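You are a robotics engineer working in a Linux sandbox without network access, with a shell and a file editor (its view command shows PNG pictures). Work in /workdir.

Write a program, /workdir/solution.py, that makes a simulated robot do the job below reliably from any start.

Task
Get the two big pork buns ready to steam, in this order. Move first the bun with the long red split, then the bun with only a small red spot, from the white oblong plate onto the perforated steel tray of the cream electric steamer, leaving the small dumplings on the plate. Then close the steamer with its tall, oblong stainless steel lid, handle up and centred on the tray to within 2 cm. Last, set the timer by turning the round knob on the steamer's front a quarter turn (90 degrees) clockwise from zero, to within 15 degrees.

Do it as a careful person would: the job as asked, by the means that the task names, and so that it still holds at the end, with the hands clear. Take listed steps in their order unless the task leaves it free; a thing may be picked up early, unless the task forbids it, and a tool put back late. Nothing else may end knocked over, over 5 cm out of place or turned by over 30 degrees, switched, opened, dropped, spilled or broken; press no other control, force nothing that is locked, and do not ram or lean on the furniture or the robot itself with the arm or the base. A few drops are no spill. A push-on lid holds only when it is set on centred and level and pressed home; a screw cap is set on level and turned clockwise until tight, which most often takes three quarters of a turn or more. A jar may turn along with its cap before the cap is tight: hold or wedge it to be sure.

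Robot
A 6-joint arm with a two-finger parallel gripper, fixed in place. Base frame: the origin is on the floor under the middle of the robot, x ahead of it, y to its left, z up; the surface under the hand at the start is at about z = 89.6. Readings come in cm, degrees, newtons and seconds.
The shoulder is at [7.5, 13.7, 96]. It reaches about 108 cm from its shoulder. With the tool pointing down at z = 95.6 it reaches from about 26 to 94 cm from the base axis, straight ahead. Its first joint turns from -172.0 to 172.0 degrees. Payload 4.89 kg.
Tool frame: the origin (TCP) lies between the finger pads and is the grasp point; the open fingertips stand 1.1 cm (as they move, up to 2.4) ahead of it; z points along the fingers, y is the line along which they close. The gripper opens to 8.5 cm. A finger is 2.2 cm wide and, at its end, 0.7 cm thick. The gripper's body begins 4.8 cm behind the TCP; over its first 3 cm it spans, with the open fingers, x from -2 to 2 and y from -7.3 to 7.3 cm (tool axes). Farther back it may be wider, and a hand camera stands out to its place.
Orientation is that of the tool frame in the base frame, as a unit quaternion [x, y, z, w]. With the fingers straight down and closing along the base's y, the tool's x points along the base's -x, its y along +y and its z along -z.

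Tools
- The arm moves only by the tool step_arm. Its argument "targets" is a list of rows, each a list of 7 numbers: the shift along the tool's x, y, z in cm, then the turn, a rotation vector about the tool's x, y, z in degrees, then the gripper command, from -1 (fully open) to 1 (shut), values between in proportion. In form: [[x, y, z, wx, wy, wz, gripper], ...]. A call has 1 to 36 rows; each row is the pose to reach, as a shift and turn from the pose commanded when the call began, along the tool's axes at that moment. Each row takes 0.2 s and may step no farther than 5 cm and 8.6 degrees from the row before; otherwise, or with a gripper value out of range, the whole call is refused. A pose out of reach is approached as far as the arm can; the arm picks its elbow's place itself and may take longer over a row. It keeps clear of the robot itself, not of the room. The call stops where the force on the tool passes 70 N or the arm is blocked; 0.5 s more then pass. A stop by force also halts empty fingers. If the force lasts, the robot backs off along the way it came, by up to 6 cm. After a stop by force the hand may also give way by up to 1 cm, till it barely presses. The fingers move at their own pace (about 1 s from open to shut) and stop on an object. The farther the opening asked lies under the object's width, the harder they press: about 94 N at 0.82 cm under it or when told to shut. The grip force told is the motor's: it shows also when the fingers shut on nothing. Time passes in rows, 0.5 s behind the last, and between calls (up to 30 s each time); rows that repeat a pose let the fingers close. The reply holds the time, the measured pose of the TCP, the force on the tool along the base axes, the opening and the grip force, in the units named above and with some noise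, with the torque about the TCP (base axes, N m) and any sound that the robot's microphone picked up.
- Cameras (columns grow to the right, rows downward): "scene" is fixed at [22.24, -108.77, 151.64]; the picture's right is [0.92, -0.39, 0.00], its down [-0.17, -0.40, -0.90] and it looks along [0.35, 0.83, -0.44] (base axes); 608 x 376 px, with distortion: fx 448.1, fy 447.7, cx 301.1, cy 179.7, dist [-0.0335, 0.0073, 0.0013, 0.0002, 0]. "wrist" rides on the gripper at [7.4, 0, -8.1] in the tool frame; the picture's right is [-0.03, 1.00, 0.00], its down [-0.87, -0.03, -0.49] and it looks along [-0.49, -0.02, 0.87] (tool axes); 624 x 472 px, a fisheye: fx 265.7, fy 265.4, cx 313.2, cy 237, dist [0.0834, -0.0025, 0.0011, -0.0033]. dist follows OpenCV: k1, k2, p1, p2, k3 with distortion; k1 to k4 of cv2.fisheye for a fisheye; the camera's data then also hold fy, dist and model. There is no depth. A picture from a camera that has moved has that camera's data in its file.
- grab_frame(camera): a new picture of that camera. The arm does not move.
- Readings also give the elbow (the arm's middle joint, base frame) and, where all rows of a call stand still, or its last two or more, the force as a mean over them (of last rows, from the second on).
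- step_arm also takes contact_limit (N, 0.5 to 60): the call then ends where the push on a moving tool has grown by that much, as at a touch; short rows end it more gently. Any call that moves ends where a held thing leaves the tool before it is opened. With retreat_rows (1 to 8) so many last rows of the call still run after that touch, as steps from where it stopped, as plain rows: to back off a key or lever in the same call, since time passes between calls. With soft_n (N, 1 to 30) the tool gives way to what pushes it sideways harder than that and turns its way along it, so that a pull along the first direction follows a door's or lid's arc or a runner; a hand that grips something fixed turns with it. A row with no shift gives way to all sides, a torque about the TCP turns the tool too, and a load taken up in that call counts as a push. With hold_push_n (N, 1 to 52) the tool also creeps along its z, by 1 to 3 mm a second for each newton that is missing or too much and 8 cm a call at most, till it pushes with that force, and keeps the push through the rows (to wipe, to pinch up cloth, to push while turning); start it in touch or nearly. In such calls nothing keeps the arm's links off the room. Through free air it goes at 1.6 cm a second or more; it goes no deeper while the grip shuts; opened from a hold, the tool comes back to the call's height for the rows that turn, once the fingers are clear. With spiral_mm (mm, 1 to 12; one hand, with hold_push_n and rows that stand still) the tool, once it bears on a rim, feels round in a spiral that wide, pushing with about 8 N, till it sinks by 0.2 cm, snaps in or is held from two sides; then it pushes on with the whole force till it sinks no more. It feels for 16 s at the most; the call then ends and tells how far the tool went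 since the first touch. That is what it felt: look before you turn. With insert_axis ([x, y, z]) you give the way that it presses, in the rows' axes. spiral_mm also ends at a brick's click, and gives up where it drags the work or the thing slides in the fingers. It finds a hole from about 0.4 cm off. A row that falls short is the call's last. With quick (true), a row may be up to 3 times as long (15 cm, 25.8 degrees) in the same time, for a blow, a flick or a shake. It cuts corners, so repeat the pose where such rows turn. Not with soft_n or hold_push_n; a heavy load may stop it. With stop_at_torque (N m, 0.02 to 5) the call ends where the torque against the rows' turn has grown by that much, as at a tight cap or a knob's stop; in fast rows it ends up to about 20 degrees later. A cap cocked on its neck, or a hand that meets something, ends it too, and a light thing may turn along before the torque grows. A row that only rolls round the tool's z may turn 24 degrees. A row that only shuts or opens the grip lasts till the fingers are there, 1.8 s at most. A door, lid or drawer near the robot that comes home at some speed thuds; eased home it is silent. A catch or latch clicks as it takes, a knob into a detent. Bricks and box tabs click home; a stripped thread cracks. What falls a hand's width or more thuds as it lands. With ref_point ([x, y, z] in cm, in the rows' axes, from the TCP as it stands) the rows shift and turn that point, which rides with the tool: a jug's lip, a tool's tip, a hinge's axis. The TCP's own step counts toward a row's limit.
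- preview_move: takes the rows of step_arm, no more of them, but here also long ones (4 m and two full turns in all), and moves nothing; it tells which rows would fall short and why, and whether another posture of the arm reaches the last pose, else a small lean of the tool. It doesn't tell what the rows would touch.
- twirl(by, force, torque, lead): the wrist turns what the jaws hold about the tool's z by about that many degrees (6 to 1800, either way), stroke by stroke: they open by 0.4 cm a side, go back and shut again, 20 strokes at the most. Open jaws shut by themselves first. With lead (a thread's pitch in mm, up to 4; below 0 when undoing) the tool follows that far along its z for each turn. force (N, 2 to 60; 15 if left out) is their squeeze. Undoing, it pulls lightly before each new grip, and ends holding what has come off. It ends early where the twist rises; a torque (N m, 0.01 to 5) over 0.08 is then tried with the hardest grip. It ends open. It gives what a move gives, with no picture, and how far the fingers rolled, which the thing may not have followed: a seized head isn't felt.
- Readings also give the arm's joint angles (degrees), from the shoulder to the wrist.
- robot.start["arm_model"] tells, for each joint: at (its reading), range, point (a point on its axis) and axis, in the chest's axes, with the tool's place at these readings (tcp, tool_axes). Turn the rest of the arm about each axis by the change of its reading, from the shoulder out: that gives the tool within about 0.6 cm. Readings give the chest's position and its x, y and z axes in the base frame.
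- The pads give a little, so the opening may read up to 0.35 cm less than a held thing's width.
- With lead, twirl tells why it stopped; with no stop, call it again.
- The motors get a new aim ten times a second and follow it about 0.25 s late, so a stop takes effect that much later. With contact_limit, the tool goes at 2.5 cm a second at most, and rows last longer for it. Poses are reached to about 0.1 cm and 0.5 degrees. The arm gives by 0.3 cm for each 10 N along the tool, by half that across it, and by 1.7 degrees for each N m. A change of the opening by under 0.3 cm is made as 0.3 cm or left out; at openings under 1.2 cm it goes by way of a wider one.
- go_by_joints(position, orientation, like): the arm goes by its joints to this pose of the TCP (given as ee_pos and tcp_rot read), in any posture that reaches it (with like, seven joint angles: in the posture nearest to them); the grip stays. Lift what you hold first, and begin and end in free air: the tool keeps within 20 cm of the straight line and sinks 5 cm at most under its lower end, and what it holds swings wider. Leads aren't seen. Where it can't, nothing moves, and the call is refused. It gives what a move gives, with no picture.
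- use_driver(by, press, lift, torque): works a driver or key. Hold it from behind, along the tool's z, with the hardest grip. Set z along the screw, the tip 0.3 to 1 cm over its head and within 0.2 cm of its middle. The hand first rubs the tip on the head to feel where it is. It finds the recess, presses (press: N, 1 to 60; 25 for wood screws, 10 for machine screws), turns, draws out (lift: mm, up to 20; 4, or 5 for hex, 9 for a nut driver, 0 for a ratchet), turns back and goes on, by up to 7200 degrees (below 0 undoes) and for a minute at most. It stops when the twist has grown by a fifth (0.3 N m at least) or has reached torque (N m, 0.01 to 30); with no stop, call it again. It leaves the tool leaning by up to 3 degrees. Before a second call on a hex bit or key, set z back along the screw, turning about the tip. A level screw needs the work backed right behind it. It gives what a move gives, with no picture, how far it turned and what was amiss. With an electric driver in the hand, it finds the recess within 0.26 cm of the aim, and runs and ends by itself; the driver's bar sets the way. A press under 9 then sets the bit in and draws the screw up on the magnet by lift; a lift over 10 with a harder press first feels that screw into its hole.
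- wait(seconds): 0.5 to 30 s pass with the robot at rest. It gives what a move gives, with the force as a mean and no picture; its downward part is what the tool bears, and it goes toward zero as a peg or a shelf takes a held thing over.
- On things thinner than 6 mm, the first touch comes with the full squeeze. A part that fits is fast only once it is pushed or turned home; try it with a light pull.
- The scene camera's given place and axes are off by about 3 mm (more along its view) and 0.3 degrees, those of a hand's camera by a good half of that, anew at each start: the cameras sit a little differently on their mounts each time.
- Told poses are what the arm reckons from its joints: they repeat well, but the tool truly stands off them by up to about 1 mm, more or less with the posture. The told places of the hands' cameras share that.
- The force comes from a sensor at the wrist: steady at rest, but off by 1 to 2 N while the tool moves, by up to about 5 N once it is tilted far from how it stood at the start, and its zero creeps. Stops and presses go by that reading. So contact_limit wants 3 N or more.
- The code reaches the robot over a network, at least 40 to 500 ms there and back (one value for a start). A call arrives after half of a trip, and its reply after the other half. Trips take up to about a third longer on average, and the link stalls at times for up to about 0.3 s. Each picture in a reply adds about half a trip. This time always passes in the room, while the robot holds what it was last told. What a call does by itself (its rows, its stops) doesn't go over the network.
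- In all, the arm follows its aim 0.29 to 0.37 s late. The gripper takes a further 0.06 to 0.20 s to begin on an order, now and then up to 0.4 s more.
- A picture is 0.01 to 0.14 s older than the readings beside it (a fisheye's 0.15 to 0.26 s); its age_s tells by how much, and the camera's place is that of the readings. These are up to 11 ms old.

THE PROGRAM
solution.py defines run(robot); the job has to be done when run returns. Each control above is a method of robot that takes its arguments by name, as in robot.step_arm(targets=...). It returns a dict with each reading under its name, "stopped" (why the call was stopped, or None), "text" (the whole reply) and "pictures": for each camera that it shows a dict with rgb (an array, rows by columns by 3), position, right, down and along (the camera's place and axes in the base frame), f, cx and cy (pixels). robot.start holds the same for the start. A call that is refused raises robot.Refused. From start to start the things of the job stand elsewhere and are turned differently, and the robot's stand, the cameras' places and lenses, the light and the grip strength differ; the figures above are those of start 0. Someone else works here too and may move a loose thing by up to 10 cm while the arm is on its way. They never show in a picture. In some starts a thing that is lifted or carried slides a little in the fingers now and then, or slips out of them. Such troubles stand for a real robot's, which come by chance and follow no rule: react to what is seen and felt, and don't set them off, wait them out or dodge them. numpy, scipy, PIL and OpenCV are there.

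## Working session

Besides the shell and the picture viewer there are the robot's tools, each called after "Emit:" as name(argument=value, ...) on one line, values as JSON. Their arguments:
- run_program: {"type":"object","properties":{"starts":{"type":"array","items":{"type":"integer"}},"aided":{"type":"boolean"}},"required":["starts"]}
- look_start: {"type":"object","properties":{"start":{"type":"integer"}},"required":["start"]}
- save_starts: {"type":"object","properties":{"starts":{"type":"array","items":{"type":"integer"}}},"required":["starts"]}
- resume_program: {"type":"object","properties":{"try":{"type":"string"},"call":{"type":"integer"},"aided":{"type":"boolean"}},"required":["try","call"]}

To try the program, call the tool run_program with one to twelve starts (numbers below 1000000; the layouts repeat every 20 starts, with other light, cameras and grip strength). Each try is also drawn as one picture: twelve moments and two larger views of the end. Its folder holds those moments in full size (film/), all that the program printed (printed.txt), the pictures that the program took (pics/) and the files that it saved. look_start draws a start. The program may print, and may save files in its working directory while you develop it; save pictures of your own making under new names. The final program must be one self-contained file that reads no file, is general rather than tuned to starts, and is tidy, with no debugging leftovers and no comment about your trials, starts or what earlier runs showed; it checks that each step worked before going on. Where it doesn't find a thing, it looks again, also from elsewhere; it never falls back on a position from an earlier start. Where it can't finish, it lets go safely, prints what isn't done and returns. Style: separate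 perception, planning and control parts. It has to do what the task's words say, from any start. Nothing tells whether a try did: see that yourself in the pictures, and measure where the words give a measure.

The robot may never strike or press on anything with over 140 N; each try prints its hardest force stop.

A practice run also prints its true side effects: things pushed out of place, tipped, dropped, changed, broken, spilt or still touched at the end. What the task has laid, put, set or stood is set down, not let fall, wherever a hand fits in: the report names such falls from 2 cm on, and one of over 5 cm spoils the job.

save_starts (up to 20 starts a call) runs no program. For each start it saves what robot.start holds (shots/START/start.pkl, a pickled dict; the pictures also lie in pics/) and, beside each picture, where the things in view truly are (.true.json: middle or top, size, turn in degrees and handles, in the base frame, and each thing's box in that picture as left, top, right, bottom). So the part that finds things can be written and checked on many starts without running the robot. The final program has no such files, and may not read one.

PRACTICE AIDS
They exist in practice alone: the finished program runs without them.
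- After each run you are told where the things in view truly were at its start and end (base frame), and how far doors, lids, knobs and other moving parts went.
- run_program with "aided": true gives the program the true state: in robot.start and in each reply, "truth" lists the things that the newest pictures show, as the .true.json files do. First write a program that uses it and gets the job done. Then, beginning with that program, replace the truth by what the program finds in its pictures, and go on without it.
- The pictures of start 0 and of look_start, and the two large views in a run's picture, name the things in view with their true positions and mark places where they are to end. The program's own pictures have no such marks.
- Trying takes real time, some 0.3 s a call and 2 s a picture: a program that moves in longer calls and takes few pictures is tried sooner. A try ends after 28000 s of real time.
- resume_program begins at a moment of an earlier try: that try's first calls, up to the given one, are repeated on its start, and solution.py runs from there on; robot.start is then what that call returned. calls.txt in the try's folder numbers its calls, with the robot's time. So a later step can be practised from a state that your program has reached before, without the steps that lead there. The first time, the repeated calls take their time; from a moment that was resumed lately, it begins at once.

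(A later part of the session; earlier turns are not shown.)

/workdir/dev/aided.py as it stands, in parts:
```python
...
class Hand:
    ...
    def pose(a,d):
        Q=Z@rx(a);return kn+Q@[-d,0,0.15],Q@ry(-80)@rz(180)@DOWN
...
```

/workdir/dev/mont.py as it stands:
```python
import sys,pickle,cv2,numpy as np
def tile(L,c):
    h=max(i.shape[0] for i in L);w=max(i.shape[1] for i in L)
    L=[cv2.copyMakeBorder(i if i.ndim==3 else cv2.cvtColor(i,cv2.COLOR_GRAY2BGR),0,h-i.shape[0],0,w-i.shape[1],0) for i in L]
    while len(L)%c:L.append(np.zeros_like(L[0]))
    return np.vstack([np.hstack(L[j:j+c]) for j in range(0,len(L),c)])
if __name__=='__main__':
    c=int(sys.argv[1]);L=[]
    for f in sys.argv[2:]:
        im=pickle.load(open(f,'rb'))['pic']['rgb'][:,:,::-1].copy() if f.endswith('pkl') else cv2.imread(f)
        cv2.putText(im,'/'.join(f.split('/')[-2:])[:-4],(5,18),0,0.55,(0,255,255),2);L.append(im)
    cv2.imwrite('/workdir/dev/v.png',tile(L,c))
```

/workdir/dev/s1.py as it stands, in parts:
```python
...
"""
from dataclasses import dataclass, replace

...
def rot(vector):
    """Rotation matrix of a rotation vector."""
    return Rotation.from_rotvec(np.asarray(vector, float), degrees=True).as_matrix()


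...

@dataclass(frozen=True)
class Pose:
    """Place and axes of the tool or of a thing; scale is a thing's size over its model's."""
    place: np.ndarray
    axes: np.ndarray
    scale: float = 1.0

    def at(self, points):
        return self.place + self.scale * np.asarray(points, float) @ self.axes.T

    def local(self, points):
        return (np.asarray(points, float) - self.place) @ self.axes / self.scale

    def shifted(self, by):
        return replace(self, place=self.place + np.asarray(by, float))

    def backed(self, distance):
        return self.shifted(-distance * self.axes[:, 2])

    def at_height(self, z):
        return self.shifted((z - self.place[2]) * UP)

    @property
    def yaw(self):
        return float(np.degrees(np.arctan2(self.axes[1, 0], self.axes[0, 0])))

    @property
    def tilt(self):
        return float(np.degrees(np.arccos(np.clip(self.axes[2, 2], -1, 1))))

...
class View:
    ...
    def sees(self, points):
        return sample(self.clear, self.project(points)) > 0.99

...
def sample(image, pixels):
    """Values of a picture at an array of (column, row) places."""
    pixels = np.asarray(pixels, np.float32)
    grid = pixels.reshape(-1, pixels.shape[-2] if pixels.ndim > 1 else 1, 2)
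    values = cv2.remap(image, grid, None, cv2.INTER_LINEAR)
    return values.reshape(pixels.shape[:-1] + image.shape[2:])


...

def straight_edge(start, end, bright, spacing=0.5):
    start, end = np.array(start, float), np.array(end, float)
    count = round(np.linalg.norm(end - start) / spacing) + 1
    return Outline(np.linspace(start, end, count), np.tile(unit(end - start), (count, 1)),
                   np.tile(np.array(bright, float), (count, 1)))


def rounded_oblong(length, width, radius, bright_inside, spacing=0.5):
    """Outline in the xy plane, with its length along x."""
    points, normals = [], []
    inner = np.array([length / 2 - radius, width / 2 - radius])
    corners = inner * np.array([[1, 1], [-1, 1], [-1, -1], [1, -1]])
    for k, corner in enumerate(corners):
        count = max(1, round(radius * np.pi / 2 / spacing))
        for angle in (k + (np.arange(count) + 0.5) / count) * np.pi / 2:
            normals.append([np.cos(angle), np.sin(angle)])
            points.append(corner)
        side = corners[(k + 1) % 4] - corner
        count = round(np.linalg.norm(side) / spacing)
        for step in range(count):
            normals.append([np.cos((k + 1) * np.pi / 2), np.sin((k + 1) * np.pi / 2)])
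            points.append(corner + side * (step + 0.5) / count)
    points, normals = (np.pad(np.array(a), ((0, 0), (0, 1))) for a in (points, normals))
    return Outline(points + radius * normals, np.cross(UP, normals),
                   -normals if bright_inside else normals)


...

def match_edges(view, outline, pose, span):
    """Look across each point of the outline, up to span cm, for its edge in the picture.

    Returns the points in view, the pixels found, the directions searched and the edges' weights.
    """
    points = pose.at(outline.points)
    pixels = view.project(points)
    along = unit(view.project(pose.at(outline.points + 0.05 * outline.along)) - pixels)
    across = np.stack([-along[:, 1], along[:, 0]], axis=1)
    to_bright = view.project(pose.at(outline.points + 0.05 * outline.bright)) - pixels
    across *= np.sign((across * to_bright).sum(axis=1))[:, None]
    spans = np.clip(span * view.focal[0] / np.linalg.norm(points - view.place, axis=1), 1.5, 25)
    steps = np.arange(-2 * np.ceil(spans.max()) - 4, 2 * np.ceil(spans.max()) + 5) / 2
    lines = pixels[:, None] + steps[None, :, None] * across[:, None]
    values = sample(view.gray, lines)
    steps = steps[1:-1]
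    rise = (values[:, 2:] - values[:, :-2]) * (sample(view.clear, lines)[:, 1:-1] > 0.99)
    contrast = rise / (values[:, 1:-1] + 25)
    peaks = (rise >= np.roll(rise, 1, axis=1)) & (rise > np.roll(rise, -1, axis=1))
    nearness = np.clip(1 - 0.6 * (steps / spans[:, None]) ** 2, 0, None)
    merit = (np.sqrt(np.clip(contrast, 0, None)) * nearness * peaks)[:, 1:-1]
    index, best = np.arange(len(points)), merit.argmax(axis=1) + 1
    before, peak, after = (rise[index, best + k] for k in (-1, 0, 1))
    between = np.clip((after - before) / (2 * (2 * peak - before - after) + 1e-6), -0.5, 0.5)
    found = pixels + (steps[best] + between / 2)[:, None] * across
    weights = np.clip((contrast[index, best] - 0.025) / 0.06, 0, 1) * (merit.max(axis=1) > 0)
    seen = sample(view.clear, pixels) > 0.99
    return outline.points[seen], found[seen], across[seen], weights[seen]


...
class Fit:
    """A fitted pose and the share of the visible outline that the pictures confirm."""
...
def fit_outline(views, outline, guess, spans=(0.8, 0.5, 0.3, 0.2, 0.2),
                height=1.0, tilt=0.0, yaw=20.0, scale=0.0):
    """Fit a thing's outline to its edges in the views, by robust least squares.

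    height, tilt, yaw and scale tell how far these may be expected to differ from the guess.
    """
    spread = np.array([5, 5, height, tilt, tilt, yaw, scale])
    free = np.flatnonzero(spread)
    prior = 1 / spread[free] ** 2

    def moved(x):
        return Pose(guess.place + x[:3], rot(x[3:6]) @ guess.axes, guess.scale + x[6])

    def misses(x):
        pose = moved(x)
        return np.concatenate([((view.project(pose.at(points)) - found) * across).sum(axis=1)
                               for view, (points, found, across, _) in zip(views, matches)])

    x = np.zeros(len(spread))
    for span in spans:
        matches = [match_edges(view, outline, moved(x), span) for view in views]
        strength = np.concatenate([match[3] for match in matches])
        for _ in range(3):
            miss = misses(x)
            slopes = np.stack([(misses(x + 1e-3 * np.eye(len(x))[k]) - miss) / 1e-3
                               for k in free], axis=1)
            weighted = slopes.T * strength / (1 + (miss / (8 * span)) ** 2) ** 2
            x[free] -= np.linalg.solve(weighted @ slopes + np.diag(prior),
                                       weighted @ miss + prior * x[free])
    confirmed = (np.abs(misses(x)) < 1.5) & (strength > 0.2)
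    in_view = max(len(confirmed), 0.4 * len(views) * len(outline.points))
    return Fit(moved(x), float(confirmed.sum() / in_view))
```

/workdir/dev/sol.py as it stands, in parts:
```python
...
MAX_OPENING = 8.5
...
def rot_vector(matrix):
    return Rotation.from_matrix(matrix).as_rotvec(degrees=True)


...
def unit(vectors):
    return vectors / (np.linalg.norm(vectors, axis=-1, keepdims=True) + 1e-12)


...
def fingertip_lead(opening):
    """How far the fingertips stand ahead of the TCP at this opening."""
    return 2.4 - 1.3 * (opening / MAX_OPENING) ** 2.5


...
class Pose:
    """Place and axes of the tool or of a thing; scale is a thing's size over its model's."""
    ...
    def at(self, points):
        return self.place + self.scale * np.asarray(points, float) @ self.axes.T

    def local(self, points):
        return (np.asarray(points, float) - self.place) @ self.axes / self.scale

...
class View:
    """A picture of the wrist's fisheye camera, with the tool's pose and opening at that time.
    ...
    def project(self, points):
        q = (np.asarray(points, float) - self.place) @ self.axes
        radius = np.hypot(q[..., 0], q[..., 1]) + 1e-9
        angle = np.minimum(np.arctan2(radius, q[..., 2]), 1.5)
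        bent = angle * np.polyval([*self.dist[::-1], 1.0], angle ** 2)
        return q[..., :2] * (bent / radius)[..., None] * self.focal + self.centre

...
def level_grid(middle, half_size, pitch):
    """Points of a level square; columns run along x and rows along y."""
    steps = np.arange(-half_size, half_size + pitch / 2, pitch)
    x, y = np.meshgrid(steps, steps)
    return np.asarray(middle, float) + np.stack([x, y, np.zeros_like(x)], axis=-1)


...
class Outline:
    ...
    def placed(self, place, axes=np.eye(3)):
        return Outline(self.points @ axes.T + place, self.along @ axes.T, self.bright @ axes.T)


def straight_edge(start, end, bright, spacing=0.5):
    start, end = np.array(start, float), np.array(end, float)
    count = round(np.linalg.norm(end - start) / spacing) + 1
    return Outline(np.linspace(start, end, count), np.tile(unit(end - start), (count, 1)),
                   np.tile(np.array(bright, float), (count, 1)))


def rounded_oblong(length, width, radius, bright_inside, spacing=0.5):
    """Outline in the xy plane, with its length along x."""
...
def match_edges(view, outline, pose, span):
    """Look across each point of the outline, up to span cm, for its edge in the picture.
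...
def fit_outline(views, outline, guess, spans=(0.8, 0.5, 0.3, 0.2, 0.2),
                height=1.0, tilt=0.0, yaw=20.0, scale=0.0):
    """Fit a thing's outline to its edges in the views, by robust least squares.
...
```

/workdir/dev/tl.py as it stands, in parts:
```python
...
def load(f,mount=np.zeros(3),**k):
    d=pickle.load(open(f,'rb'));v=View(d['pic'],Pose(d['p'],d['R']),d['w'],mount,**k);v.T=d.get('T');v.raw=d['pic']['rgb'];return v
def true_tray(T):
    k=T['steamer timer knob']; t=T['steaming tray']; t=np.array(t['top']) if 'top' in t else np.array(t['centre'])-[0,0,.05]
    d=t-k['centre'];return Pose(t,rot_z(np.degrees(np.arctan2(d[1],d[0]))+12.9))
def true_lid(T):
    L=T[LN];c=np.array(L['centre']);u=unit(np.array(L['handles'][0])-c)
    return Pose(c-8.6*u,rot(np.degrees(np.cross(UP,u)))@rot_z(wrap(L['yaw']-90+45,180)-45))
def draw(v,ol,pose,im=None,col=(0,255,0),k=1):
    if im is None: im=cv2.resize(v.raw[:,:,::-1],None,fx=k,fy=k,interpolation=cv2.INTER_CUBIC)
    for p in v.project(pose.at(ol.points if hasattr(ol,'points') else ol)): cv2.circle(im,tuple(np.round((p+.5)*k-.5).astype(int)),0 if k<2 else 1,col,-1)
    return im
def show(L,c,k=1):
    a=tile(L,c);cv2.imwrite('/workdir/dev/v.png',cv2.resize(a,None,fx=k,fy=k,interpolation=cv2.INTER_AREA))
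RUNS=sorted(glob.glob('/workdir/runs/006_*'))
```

```bash
cd /workdir/dev; cat > s2.py <<'E'
def pad_edges(side):
    """Tip and far edge of a fully open finger pad, in the tool's axes."""
    y, tip = side * MAX_OPENING / 2, fingertip_lead(MAX_OPENING)
    return (straight_edge([-0.85, y, tip], [0.7, y, tip], [0, -side, 1], 0.08)
            + straight_edge([-1.1, y, tip - 0.4], [-1.1, y, tip - 3.2], [-1, -side, 0], 0.15))


PADS = pad_edges(-1) + pad_edges(1)


def measure_mount(picture, tool):
    """The camera's offset from its told place, from how it sees the open pads; or None."""
    view = View(picture, tool, MAX_OPENING, mask_gripper=False)
    fit = fit_outline([view], PADS, tool, spans=(0.6, 0.4, 0.2, 0.1), yaw=0.15)
    offset = -tool.local(fit.pose.place)
    return offset if fit.support > 0.85 and np.linalg.norm(offset) < 1.2 else None


E
cat >> tl.py <<'E'
def mount_of(D,names=('over','tray1','tray2','tray3','split_0_high','split_0_mid')):
    o=[]
    for n in names:
        d=pickle.load(open(f'{D}/{n}.pkl','rb'));m=measure_mount(d['pic'],Pose(d['p'],d['R']))
        if m is not None:o.append(m)
    return np.median(o,0)
E
cat > t7.py <<'E'
from tl import *
M={D:mount_of(D) for D in RUNS}
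def calib(par,views,poses,bright,axes=np.eye(3),off=False):
    # par: length,width,radius,x,y,z
    par=np.array(par,float)
    for span in(.4,.3,.2,.15,.15):
        O0=rounded_oblong(*par[:3],bright,.25);O=O0.placed(par[3:],axes);J=[];r=[];w=[]
        for v,p in zip(views,poses):
            P,F,N,W=match_edges(v,O,p,span);Q=(P-par[3:])@axes
            n=unit(np.sign(Q)*np.clip(abs(Q)-[par[0]/2-par[2],par[1]/2-par[2],9],0,None));sg=np.sign(Q)*(abs(n)>1e-3)
            Ds=[sg*[.5,0,0]@axes.T,sg*[0,.5,0]@axes.T,(n-sg)@axes.T]+[np.eye(3)[k]*(off or k==2) for k in range(3)]
            m=lambda d:((v.project(p.at(P+d))-F)*N).sum(1)
            r.append(m(0));J.append(np.stack([(m(1e-3*d)-m(0))/1e-3 for d in Ds],1));w.append(W)
        J,r,w=map(np.concatenate,(J,r,w));ww=w/(1+(r/2)**2)
        par-=np.linalg.solve(J.T*ww@J+np.eye(6),J.T*ww@r)
    print(par,'found',(w>.2).mean().round(2),'mad',np.median(abs(r[w>.2])).round(2));return O
V=[load(f'{D}/tray{i}.pkl',M[D]) for D in RUNS for i in(1,2,3)]
TR=calib([25.6,17.6,2.7,0,0,-.4],V,[true_tray(v.T) for v in V],True,off=True)
for k in range(6):
    tt=true_tray(V[3*k].T);f=fit_outline(V[3*k:3*k+3],TR,tt,scale=.04);f1=fit_outline(V[3*k:3*k+1],TR,tt)
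    print(f.pose.place-tt.place,round(f.pose.yaw-tt.yaw,2),round(f.pose.scale,3),round(f.support,2),f1.pose.place-tt.place,tt.local(V[3*k].T['steamer timer knob']['centre']),tt.local(V[3*k].T['steamer timer knob']['pivot']))
V=[load(f'{D}/lid_0_{n}.pkl',M[D]) for D in RUNS for n in('above','near0','grip','off')];PS=[true_lid(v.T) for v in V]
A=calib([23.3,15.9,2.4,0,0,11.7],V,PS,False)
B=calib([21.5,14.6,1.8,0,0,11.9],V,PS,True)
for O in (A,B,A+B):
  for j in range(4):
    e=[]
    for v,p in zip(V[j::4],PS[j::4]):
        f=fit_outline([v],O,p,tilt=5);e.append([*p.local(f.pose.at([0,0,16.8]))-[0,0,16.8],*rot_vector(p.axes.T@f.pose.axes),f.support])
    print(j,np.mean(e,0),np.std(e,0))
V=[load(f'{D}/{n}.pkl',M[D]) for D in RUNS for n in('k14','k9','k5','kroll')]
FR=np.array([[0,0,-1],[-1,0,0],[0,1,0.]])
calib([5.9,2.6,.15,-15,-3.25,-4.15],V,[true_tray(v.T) for v in V],False,FR,True)
calib([2.8,1.85,.85,-15.1,-5.05,-7.2],V,[true_tray(v.T) for v in V],False,FR,True)
E
python3 t7.py
```

```text
[25.19 17.23  2.33 -0.04  0.02  0.17] found 0.99 mad 0.62
[-0.12 -0.07  0.33] -0.26 0.988 1.0 [-0.02 -0.09  0.08] [-15.91   3.64  -5.35] [-15.01   3.65  -5.35]
[-0.09  0.04 -0.13] -0.17 1.002 1.0 [-0.14  0.01 -0.04] [-15.88   3.64  -5.35] [-14.98   3.67  -5.35]
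[ 0.01 -0.08 -0.05] -0.26 1.003 1.0 [-0.07 -0.09  0.03] [-15.86   3.63  -5.35] [-14.86   3.65  -5.35]
[-0.07  0.06 -0.04] 0.0 0.999 0.88 [-0.07 -0.01 -0.05] [-15.94   3.65  -5.35] [-14.94   3.64  -5.35]
[ 0.14 -0.04 -0.2 ] 0.19 1.007 1.0 [ 0.02 -0.04 -0.04] [-15.88   3.64  -5.35] [-14.88   3.6   -5.35]
[0.05 0.07 0.17] -0.11 0.996 1.0 [0.05 0.03 0.16] [-15.9    3.64  -5.35] [-14.89   3.63  -5.35]
[23.17 16.28  1.95  0.    0.   11.57] found 0.73 mad 0.88
[22.1  15.38  1.52  0.    0.   10.77] found 0.86 mad 0.59
0 [ 0.34 -0.12  0.3   0.45  1.97  0.63  0.92] [0.21 0.26 0.07 1.68 0.62 0.34 0.05]
1 [ 0.16 -0.23  0.   -0.05  0.89  0.02  0.9 ] [0.13 0.08 0.14 0.72 0.75 0.31 0.02]
2 [-0.55 -0.24 -0.26 -0.16 -2.28  0.05  0.92] [0.78 0.05 0.17 0.15 3.22 0.34 0.03]
3 [-0.04 -0.28 -0.11  0.69  0.15  0.08  0.94] [0.05 0.08 0.07 0.22 0.43 0.2  0.01]
0 [-0.02  0.07  0.03 -0.04 -0.21 -0.02  0.95] [0.03 0.07 0.07 0.23 0.19 0.35 0.1 ]
1 [-0.15  0.02 -0.1  -0.12 -0.59  0.05  0.85] [0.09 0.06 0.08 0.31 0.36 0.31 0.06]
2 [-0.67 -0.04 -0.22  0.38 -2.71 -0.03  0.86] [0.2  0.03 0.07 0.29 0.94 0.31 0.03]
3 [-0.19 -0.01 -0.03  0.1  -0.89 -0.01  0.88] [0.08 0.07 0.08 0.24 0.22 0.2  0.03]
0 [-0.01  0.01  0.11  0.14  0.   -0.02  0.89] [0.11 0.05 0.08 0.42 0.55 0.34 0.07]
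1 [ 0.03 -0.32 -0.08  1.04  0.42 -0.15  0.7 ] [0.14 0.05 0.09 0.59 0.68 0.45 0.03]
2 [-1.19 -0.28 -0.27  1.42 -4.9  -0.75  0.63] [0.83 0.06 0.17 0.29 3.48 0.34 0.02]
3 [ 0.   -0.25 -0.06  0.51  0.28  0.09  0.7 ] [0.06 0.08 0.07 0.26 0.38 0.2  0.04]
[  5.91   2.49   0.22 -14.94  -3.33  -4.32] found 0.99 mad 0.69
[  2.8    1.82   0.95 -15.07  -5.06  -7.31] found 0.98 mad 0.75
```

```bash
cd /workdir/dev; cat > t8.py <<'E'
from tl import *
B=rounded_oblong(22.1,15.38,1.52,True).placed([0,0,10.77])
L=[]
for D in (RUNS[1],RUNS[2]):
    v=load(D+'/lid_0_grip.pkl',mount_of(D));v.raw=(255*(v.raw/255)**.7).astype(np.uint8);L.append(draw(v,B,true_lid(v.T),k=2)[150:800,300:1248])
show(L,2,.9)
E
python3 t8.py
```

```text
(no output)
```

View /workdir/dev/v.png

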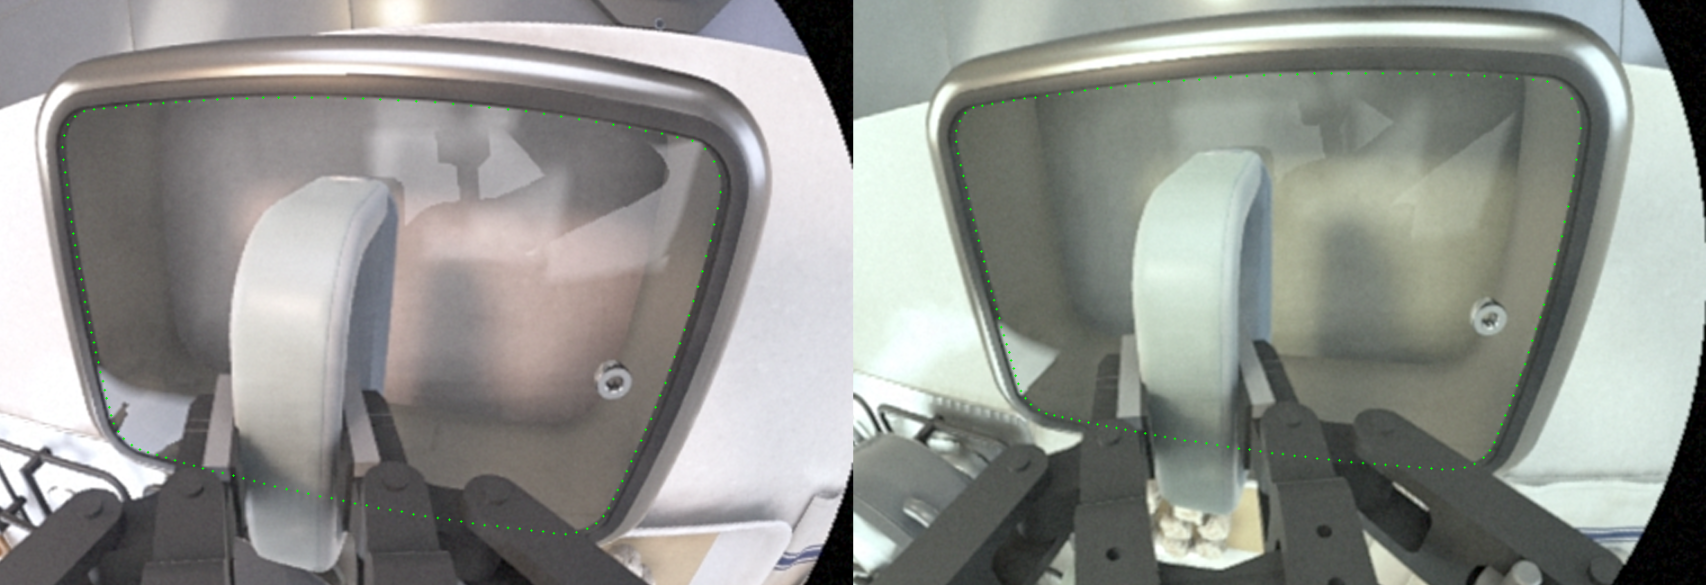

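```bash
cd /workdir/dev; python3 - <<'E'
s=open('s1.py').read()
a=s.index('@dataclass(frozen=True)\nclass Outline');b=s.index('def straight_edge')
s=s[:a]+'''@dataclass(frozen=True)
class Outline:
    """Points on a thing's edges, each with the edge's direction and its brighter side.

    A rounded edge is given by its centre line; bulge is its radius, toward the brighter side.
    """
    points: np.ndarray
    along: np.ndarray
    bright: np.ndarray
    bulge: np.ndarray

    def __add__(self, other):
        return Outline(*(np.concatenate(pair) for pair in zip(astuple(self), astuple(other))))

    def only(self, chosen):
        return Outline(*(field[chosen] for field in astuple(self)))

    def placed(self, place, axes=np.eye(3)):
        return Outline(self.points @ axes.T + place, self.along @ axes.T, self.bright @ axes.T,
                       self.bulge)

    def seen_from(self, eye):
        """The points where sight lines from the eye graze the edges."""
        normals = unit(np.cross(self.along, self.points - eye))
        normals *= np.sign((normals * self.bright).sum(axis=1))[:, None]
        return self.points + self.bulge[:, None] * normals


'''+s[b:]
s=s.replace('import dataclass, replace','import astuple, dataclass, replace')
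s=s.replace("def straight_edge(start, end, bright, spacing=0.5):","def straight_edge(start, end, bright, spacing=0.5, bulge=0.0):").replace("np.tile(np.array(bright, float), (count, 1)))","np.tile(np.array(bright, float), (count, 1)), np.full(count, bulge))")
s=s.replace("bright_inside, spacing=0.5):","bright_inside, spacing=0.5, bulge=0.0):").replace("-normals if bright_inside else normals)","-normals if bright_inside else normals, np.full(len(points), bulge))")
a=s.index('def match_edges');b=s.index('    spans = np.clip')
s=s[:a]+'''@dataclass(frozen=True)
class EdgeMatch:
    """For each point of an outline: where its edge lies in a picture, and how distinct it is."""
    view: View
    points: np.ndarray
    pixels: np.ndarray
    across: np.ndarray
    weights: np.ndarray
    in_view: np.ndarray

    def misses(self, pose, nudge=0.0):
        """Pixels by which the points, at this pose, lie on the bright side of their edges."""
        offsets = self.view.project(pose.at(self.points + nudge)) - self.pixels
        return (offsets * self.across).sum(axis=1)


def match_edges(view, outline, pose, span):
    """Look across each point of the outline, up to span cm, for its edge in the picture."""
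    local = outline.seen_from(pose.local(view.place))
    points = pose.at(local)
    pixels = view.project(points)
    along = unit(view.project(pose.at(local + 0.05 * outline.along)) - pixels)
    across = np.stack([-along[:, 1], along[:, 0]], axis=1)
    to_bright = view.project(pose.at(local + 0.05 * outline.bright)) - pixels
    across *= np.sign((across * to_bright).sum(axis=1))[:, None]
'''+s[b:]
s=s.replace('''    seen = sample(view.clear, pixels) > 0.99
    return outline.points[seen], found[seen], across[seen], weights[seen]
''','''    in_view = view.sees(points)
    return EdgeMatch(view, local, found, across, weights * in_view, in_view)
''')
s=s.replace('''        return np.concatenate([((view.project(pose.at(points)) - found) * across).sum(axis=1)
                               for view, (points, found, across, _) in zip(views, matches)])
''','''        return np.concatenate([match.misses(pose) for match in matches])
''').replace("match[3] for","match.weights for")
s=s.replace('''    in_view = max(len(confirmed), 0.4 * len(views) * len(outline.points))
    return Fit(moved(x), float(confirmed.sum() / in_view))''','''    in_view = sum(match.in_view.sum() for match in matches)
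    return Fit(moved(x), float(confirmed.sum() / max(in_view, 0.4 * len(confirmed))))''')
s=s.replace("height=1.0, tilt=0.0, yaw=20.0, scale=0.0):","shift=(5.0, 5.0, 1.0), tilt=0.0, yaw=20.0, scale=0.0):").replace("height, tilt, yaw and scale tell how far these may be expected to differ from the guess.","shift (along the thing's axes), tilt, yaw and scale tell how far the guess may be off.").replace("[5, 5, height, tilt","[*shift, tilt").replace("Pose(guess.place + x[:3], rot(x[3:6]) @ guess.axes, guess.scale + x[6])","Pose(guess.at(x[:3]), guess.axes @ rot(x[3:6]), guess.scale + x[6])")
open('s1.py','w').write(s)
E
cat > t7.py <<'E'
from tl import *
M={D:mount_of(D) for D in RUNS}
def calib(par,views,poses,bright,axes=np.eye(3),off=False,bul=1):
    par=np.array(par,float)
    for span in(.4,.3,.2,.2,.15,.15,.15,.12):
        O0=rounded_oblong(*par[:3],bright,.25,par[6]);O=O0.placed(par[3:6],axes);J=[];r=[];w=[]
        for v,p in zip(views,poses):
            m=match_edges(v,O,p,span);Q=O0.points
            n=unit(np.sign(Q)*np.clip(abs(Q)-[par[0]/2-par[2],par[1]/2-par[2],9],0,None));sg=np.sign(Q)*(abs(n)>1e-3)
            Ds=[sg*[.5,0,0]@axes.T,sg*[0,.5,0]@axes.T,(n-sg)@axes.T]+[np.eye(3)[k]*(off or k==2) for k in range(3)]+[bul*(replace(O,bulge=O.bulge+1).seen_from(p.local(v.place))-m.points)]
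            r.append(m.misses(p));J.append(np.stack([(m.misses(p,1e-3*d)-r[-1])/1e-3 for d in Ds],1));w.append(m.weights)
        J,r,w=map(np.concatenate,(J,r,w));ww=w/(1+(r/2)**2)
        par-=np.linalg.solve(J.T*ww@J+np.eye(7),J.T*ww@r)
    print(par,'found',(w>.2).mean().round(2),'mad',np.median(abs(r[w>.2])).round(2));return O
if __name__=='__main__':
  V=[load(f'{D}/lid_0_{n}.pkl',M[D]) for D in RUNS for n in('above','near0','grip','off')];PS=[true_lid(v.T) for v in V]
  A=calib([22.7,15.9,1.9,0,0,11.2,.3],V,PS,False)
  B=calib([22.6,15.8,1.8,0,0,11.,.3],V,PS,True)
  for O in (A,B,A+B):
   for j in range(4):
    e=[]
    for v,p in zip(V[j::4],PS[j::4]):
        f=fit_outline([v],O,p,tilt=5,spans=(.4,.3,.2,.2));e.append([*p.local(f.pose.at([0,0,16.8]))-[0,0,16.8],*rot_vector(p.axes.T@f.pose.axes),f.support])
    print(j,np.mean(e,0),np.std(e,0))
E
python3 t7.py
```

```text
[24.47 17.59  2.59  0.    0.   11.24 -0.46] found 0.76 mad 0.61
[23.13 16.46  2.07  0.    0.   10.94  0.54] found 0.73 mad 0.54
0 [ 0.29  0.04  0.05 -0.13  1.36  0.54  0.96] [0.17 0.23 0.03 1.24 0.88 0.32 0.03]
1 [ 0.18  0.01  0.05 -0.15  0.79  0.03  0.92] [0.14 0.06 0.08 0.22 0.52 0.31 0.02]
2 [-0.55  0.   -0.11 -0.16 -2.04  0.01  0.94] [0.37 0.05 0.07 0.15 1.36 0.26 0.01]
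3 [-0.01  0.02 -0.   -0.07 -0.25  0.04  0.94] [0.05 0.08 0.06 0.21 0.35 0.19 0.01]
0 [-0.03  0.09 -0.   -0.18 -0.28 -0.04  0.95] [0.04 0.06 0.07 0.27 0.26 0.35 0.1 ]
1 [-0.15  0.01 -0.05  0.03 -0.66  0.05  0.86] [0.09 0.05 0.08 0.31 0.4  0.31 0.05]
2 [-0.67 -0.05 -0.16  0.49 -2.76 -0.04  0.87] [0.17 0.03 0.07 0.3  0.79 0.32 0.03]
3 [-0.17 -0.01 -0.    0.18 -0.89 -0.01  0.88] [0.08 0.07 0.08 0.24 0.26 0.2  0.03]
0 [ 0.12  0.09  0.02 -0.25  0.5   0.21  0.94] [0.12 0.09 0.06 0.32 0.62 0.29 0.06]
1 [ 0.02  0.02 -0.01 -0.18  0.09  0.05  0.87] [0.06 0.06 0.07 0.16 0.19 0.31 0.04]
2 [ 0.06 -0.02 -0.01  0.09  0.2   0.02  0.88] [0.1  0.06 0.05 0.16 0.4  0.29 0.02]
3 [-0.1   0.01 -0.01  0.02 -0.59  0.03  0.91] [0.07 0.07 0.07 0.24 0.26 0.2  0.02]
```

```bash
cd /workdir/dev; cat > t9.py <<'E'
from tl import *
L=[[],[],[],[]]
for D in RUNS:
    m=mount_of(D)
    for j,n in enumerate(('split_0_low0','round_0_done')):
        v=load(f'{D}/{n}.pkl',m);b=(np.array(v.T['split pork bun']['centre'])+v.T['round pork bun']['centre'])/2
        px=v.rgb[(v.clear>0)&(v.gray>90)&(v.rgb.max(2)<245)];wb=np.median(px/px.mean(1,keepdims=1),0)
        im=sample(v.rgb,v.project(level_grid(b,7.5,.06)));c=np.log(im/wb+8)
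        y=(c[...,0]+c[...,1])/2-c[...,2];r=c[...,0]-c[...,1]
        a=im[:,:,::-1].astype(np.uint8).copy();q=np.clip(60+y*600,0,255).astype(np.uint8);q=np.dstack([q]*3);q[r>.4]=(0,0,255)
        for N in('split pork bun','round pork bun'):
            cc=np.array(v.T[N]['centre']);cv2.circle(a,tuple(((cc-b)[:2]/.06+125).astype(int)),2,(255,0,0),-1)
        L[2*j].append(a);L[2*j+1].append(q)
show(sum(L,[]),6)
E
python3 t9.py
```

```text
(no output)
```

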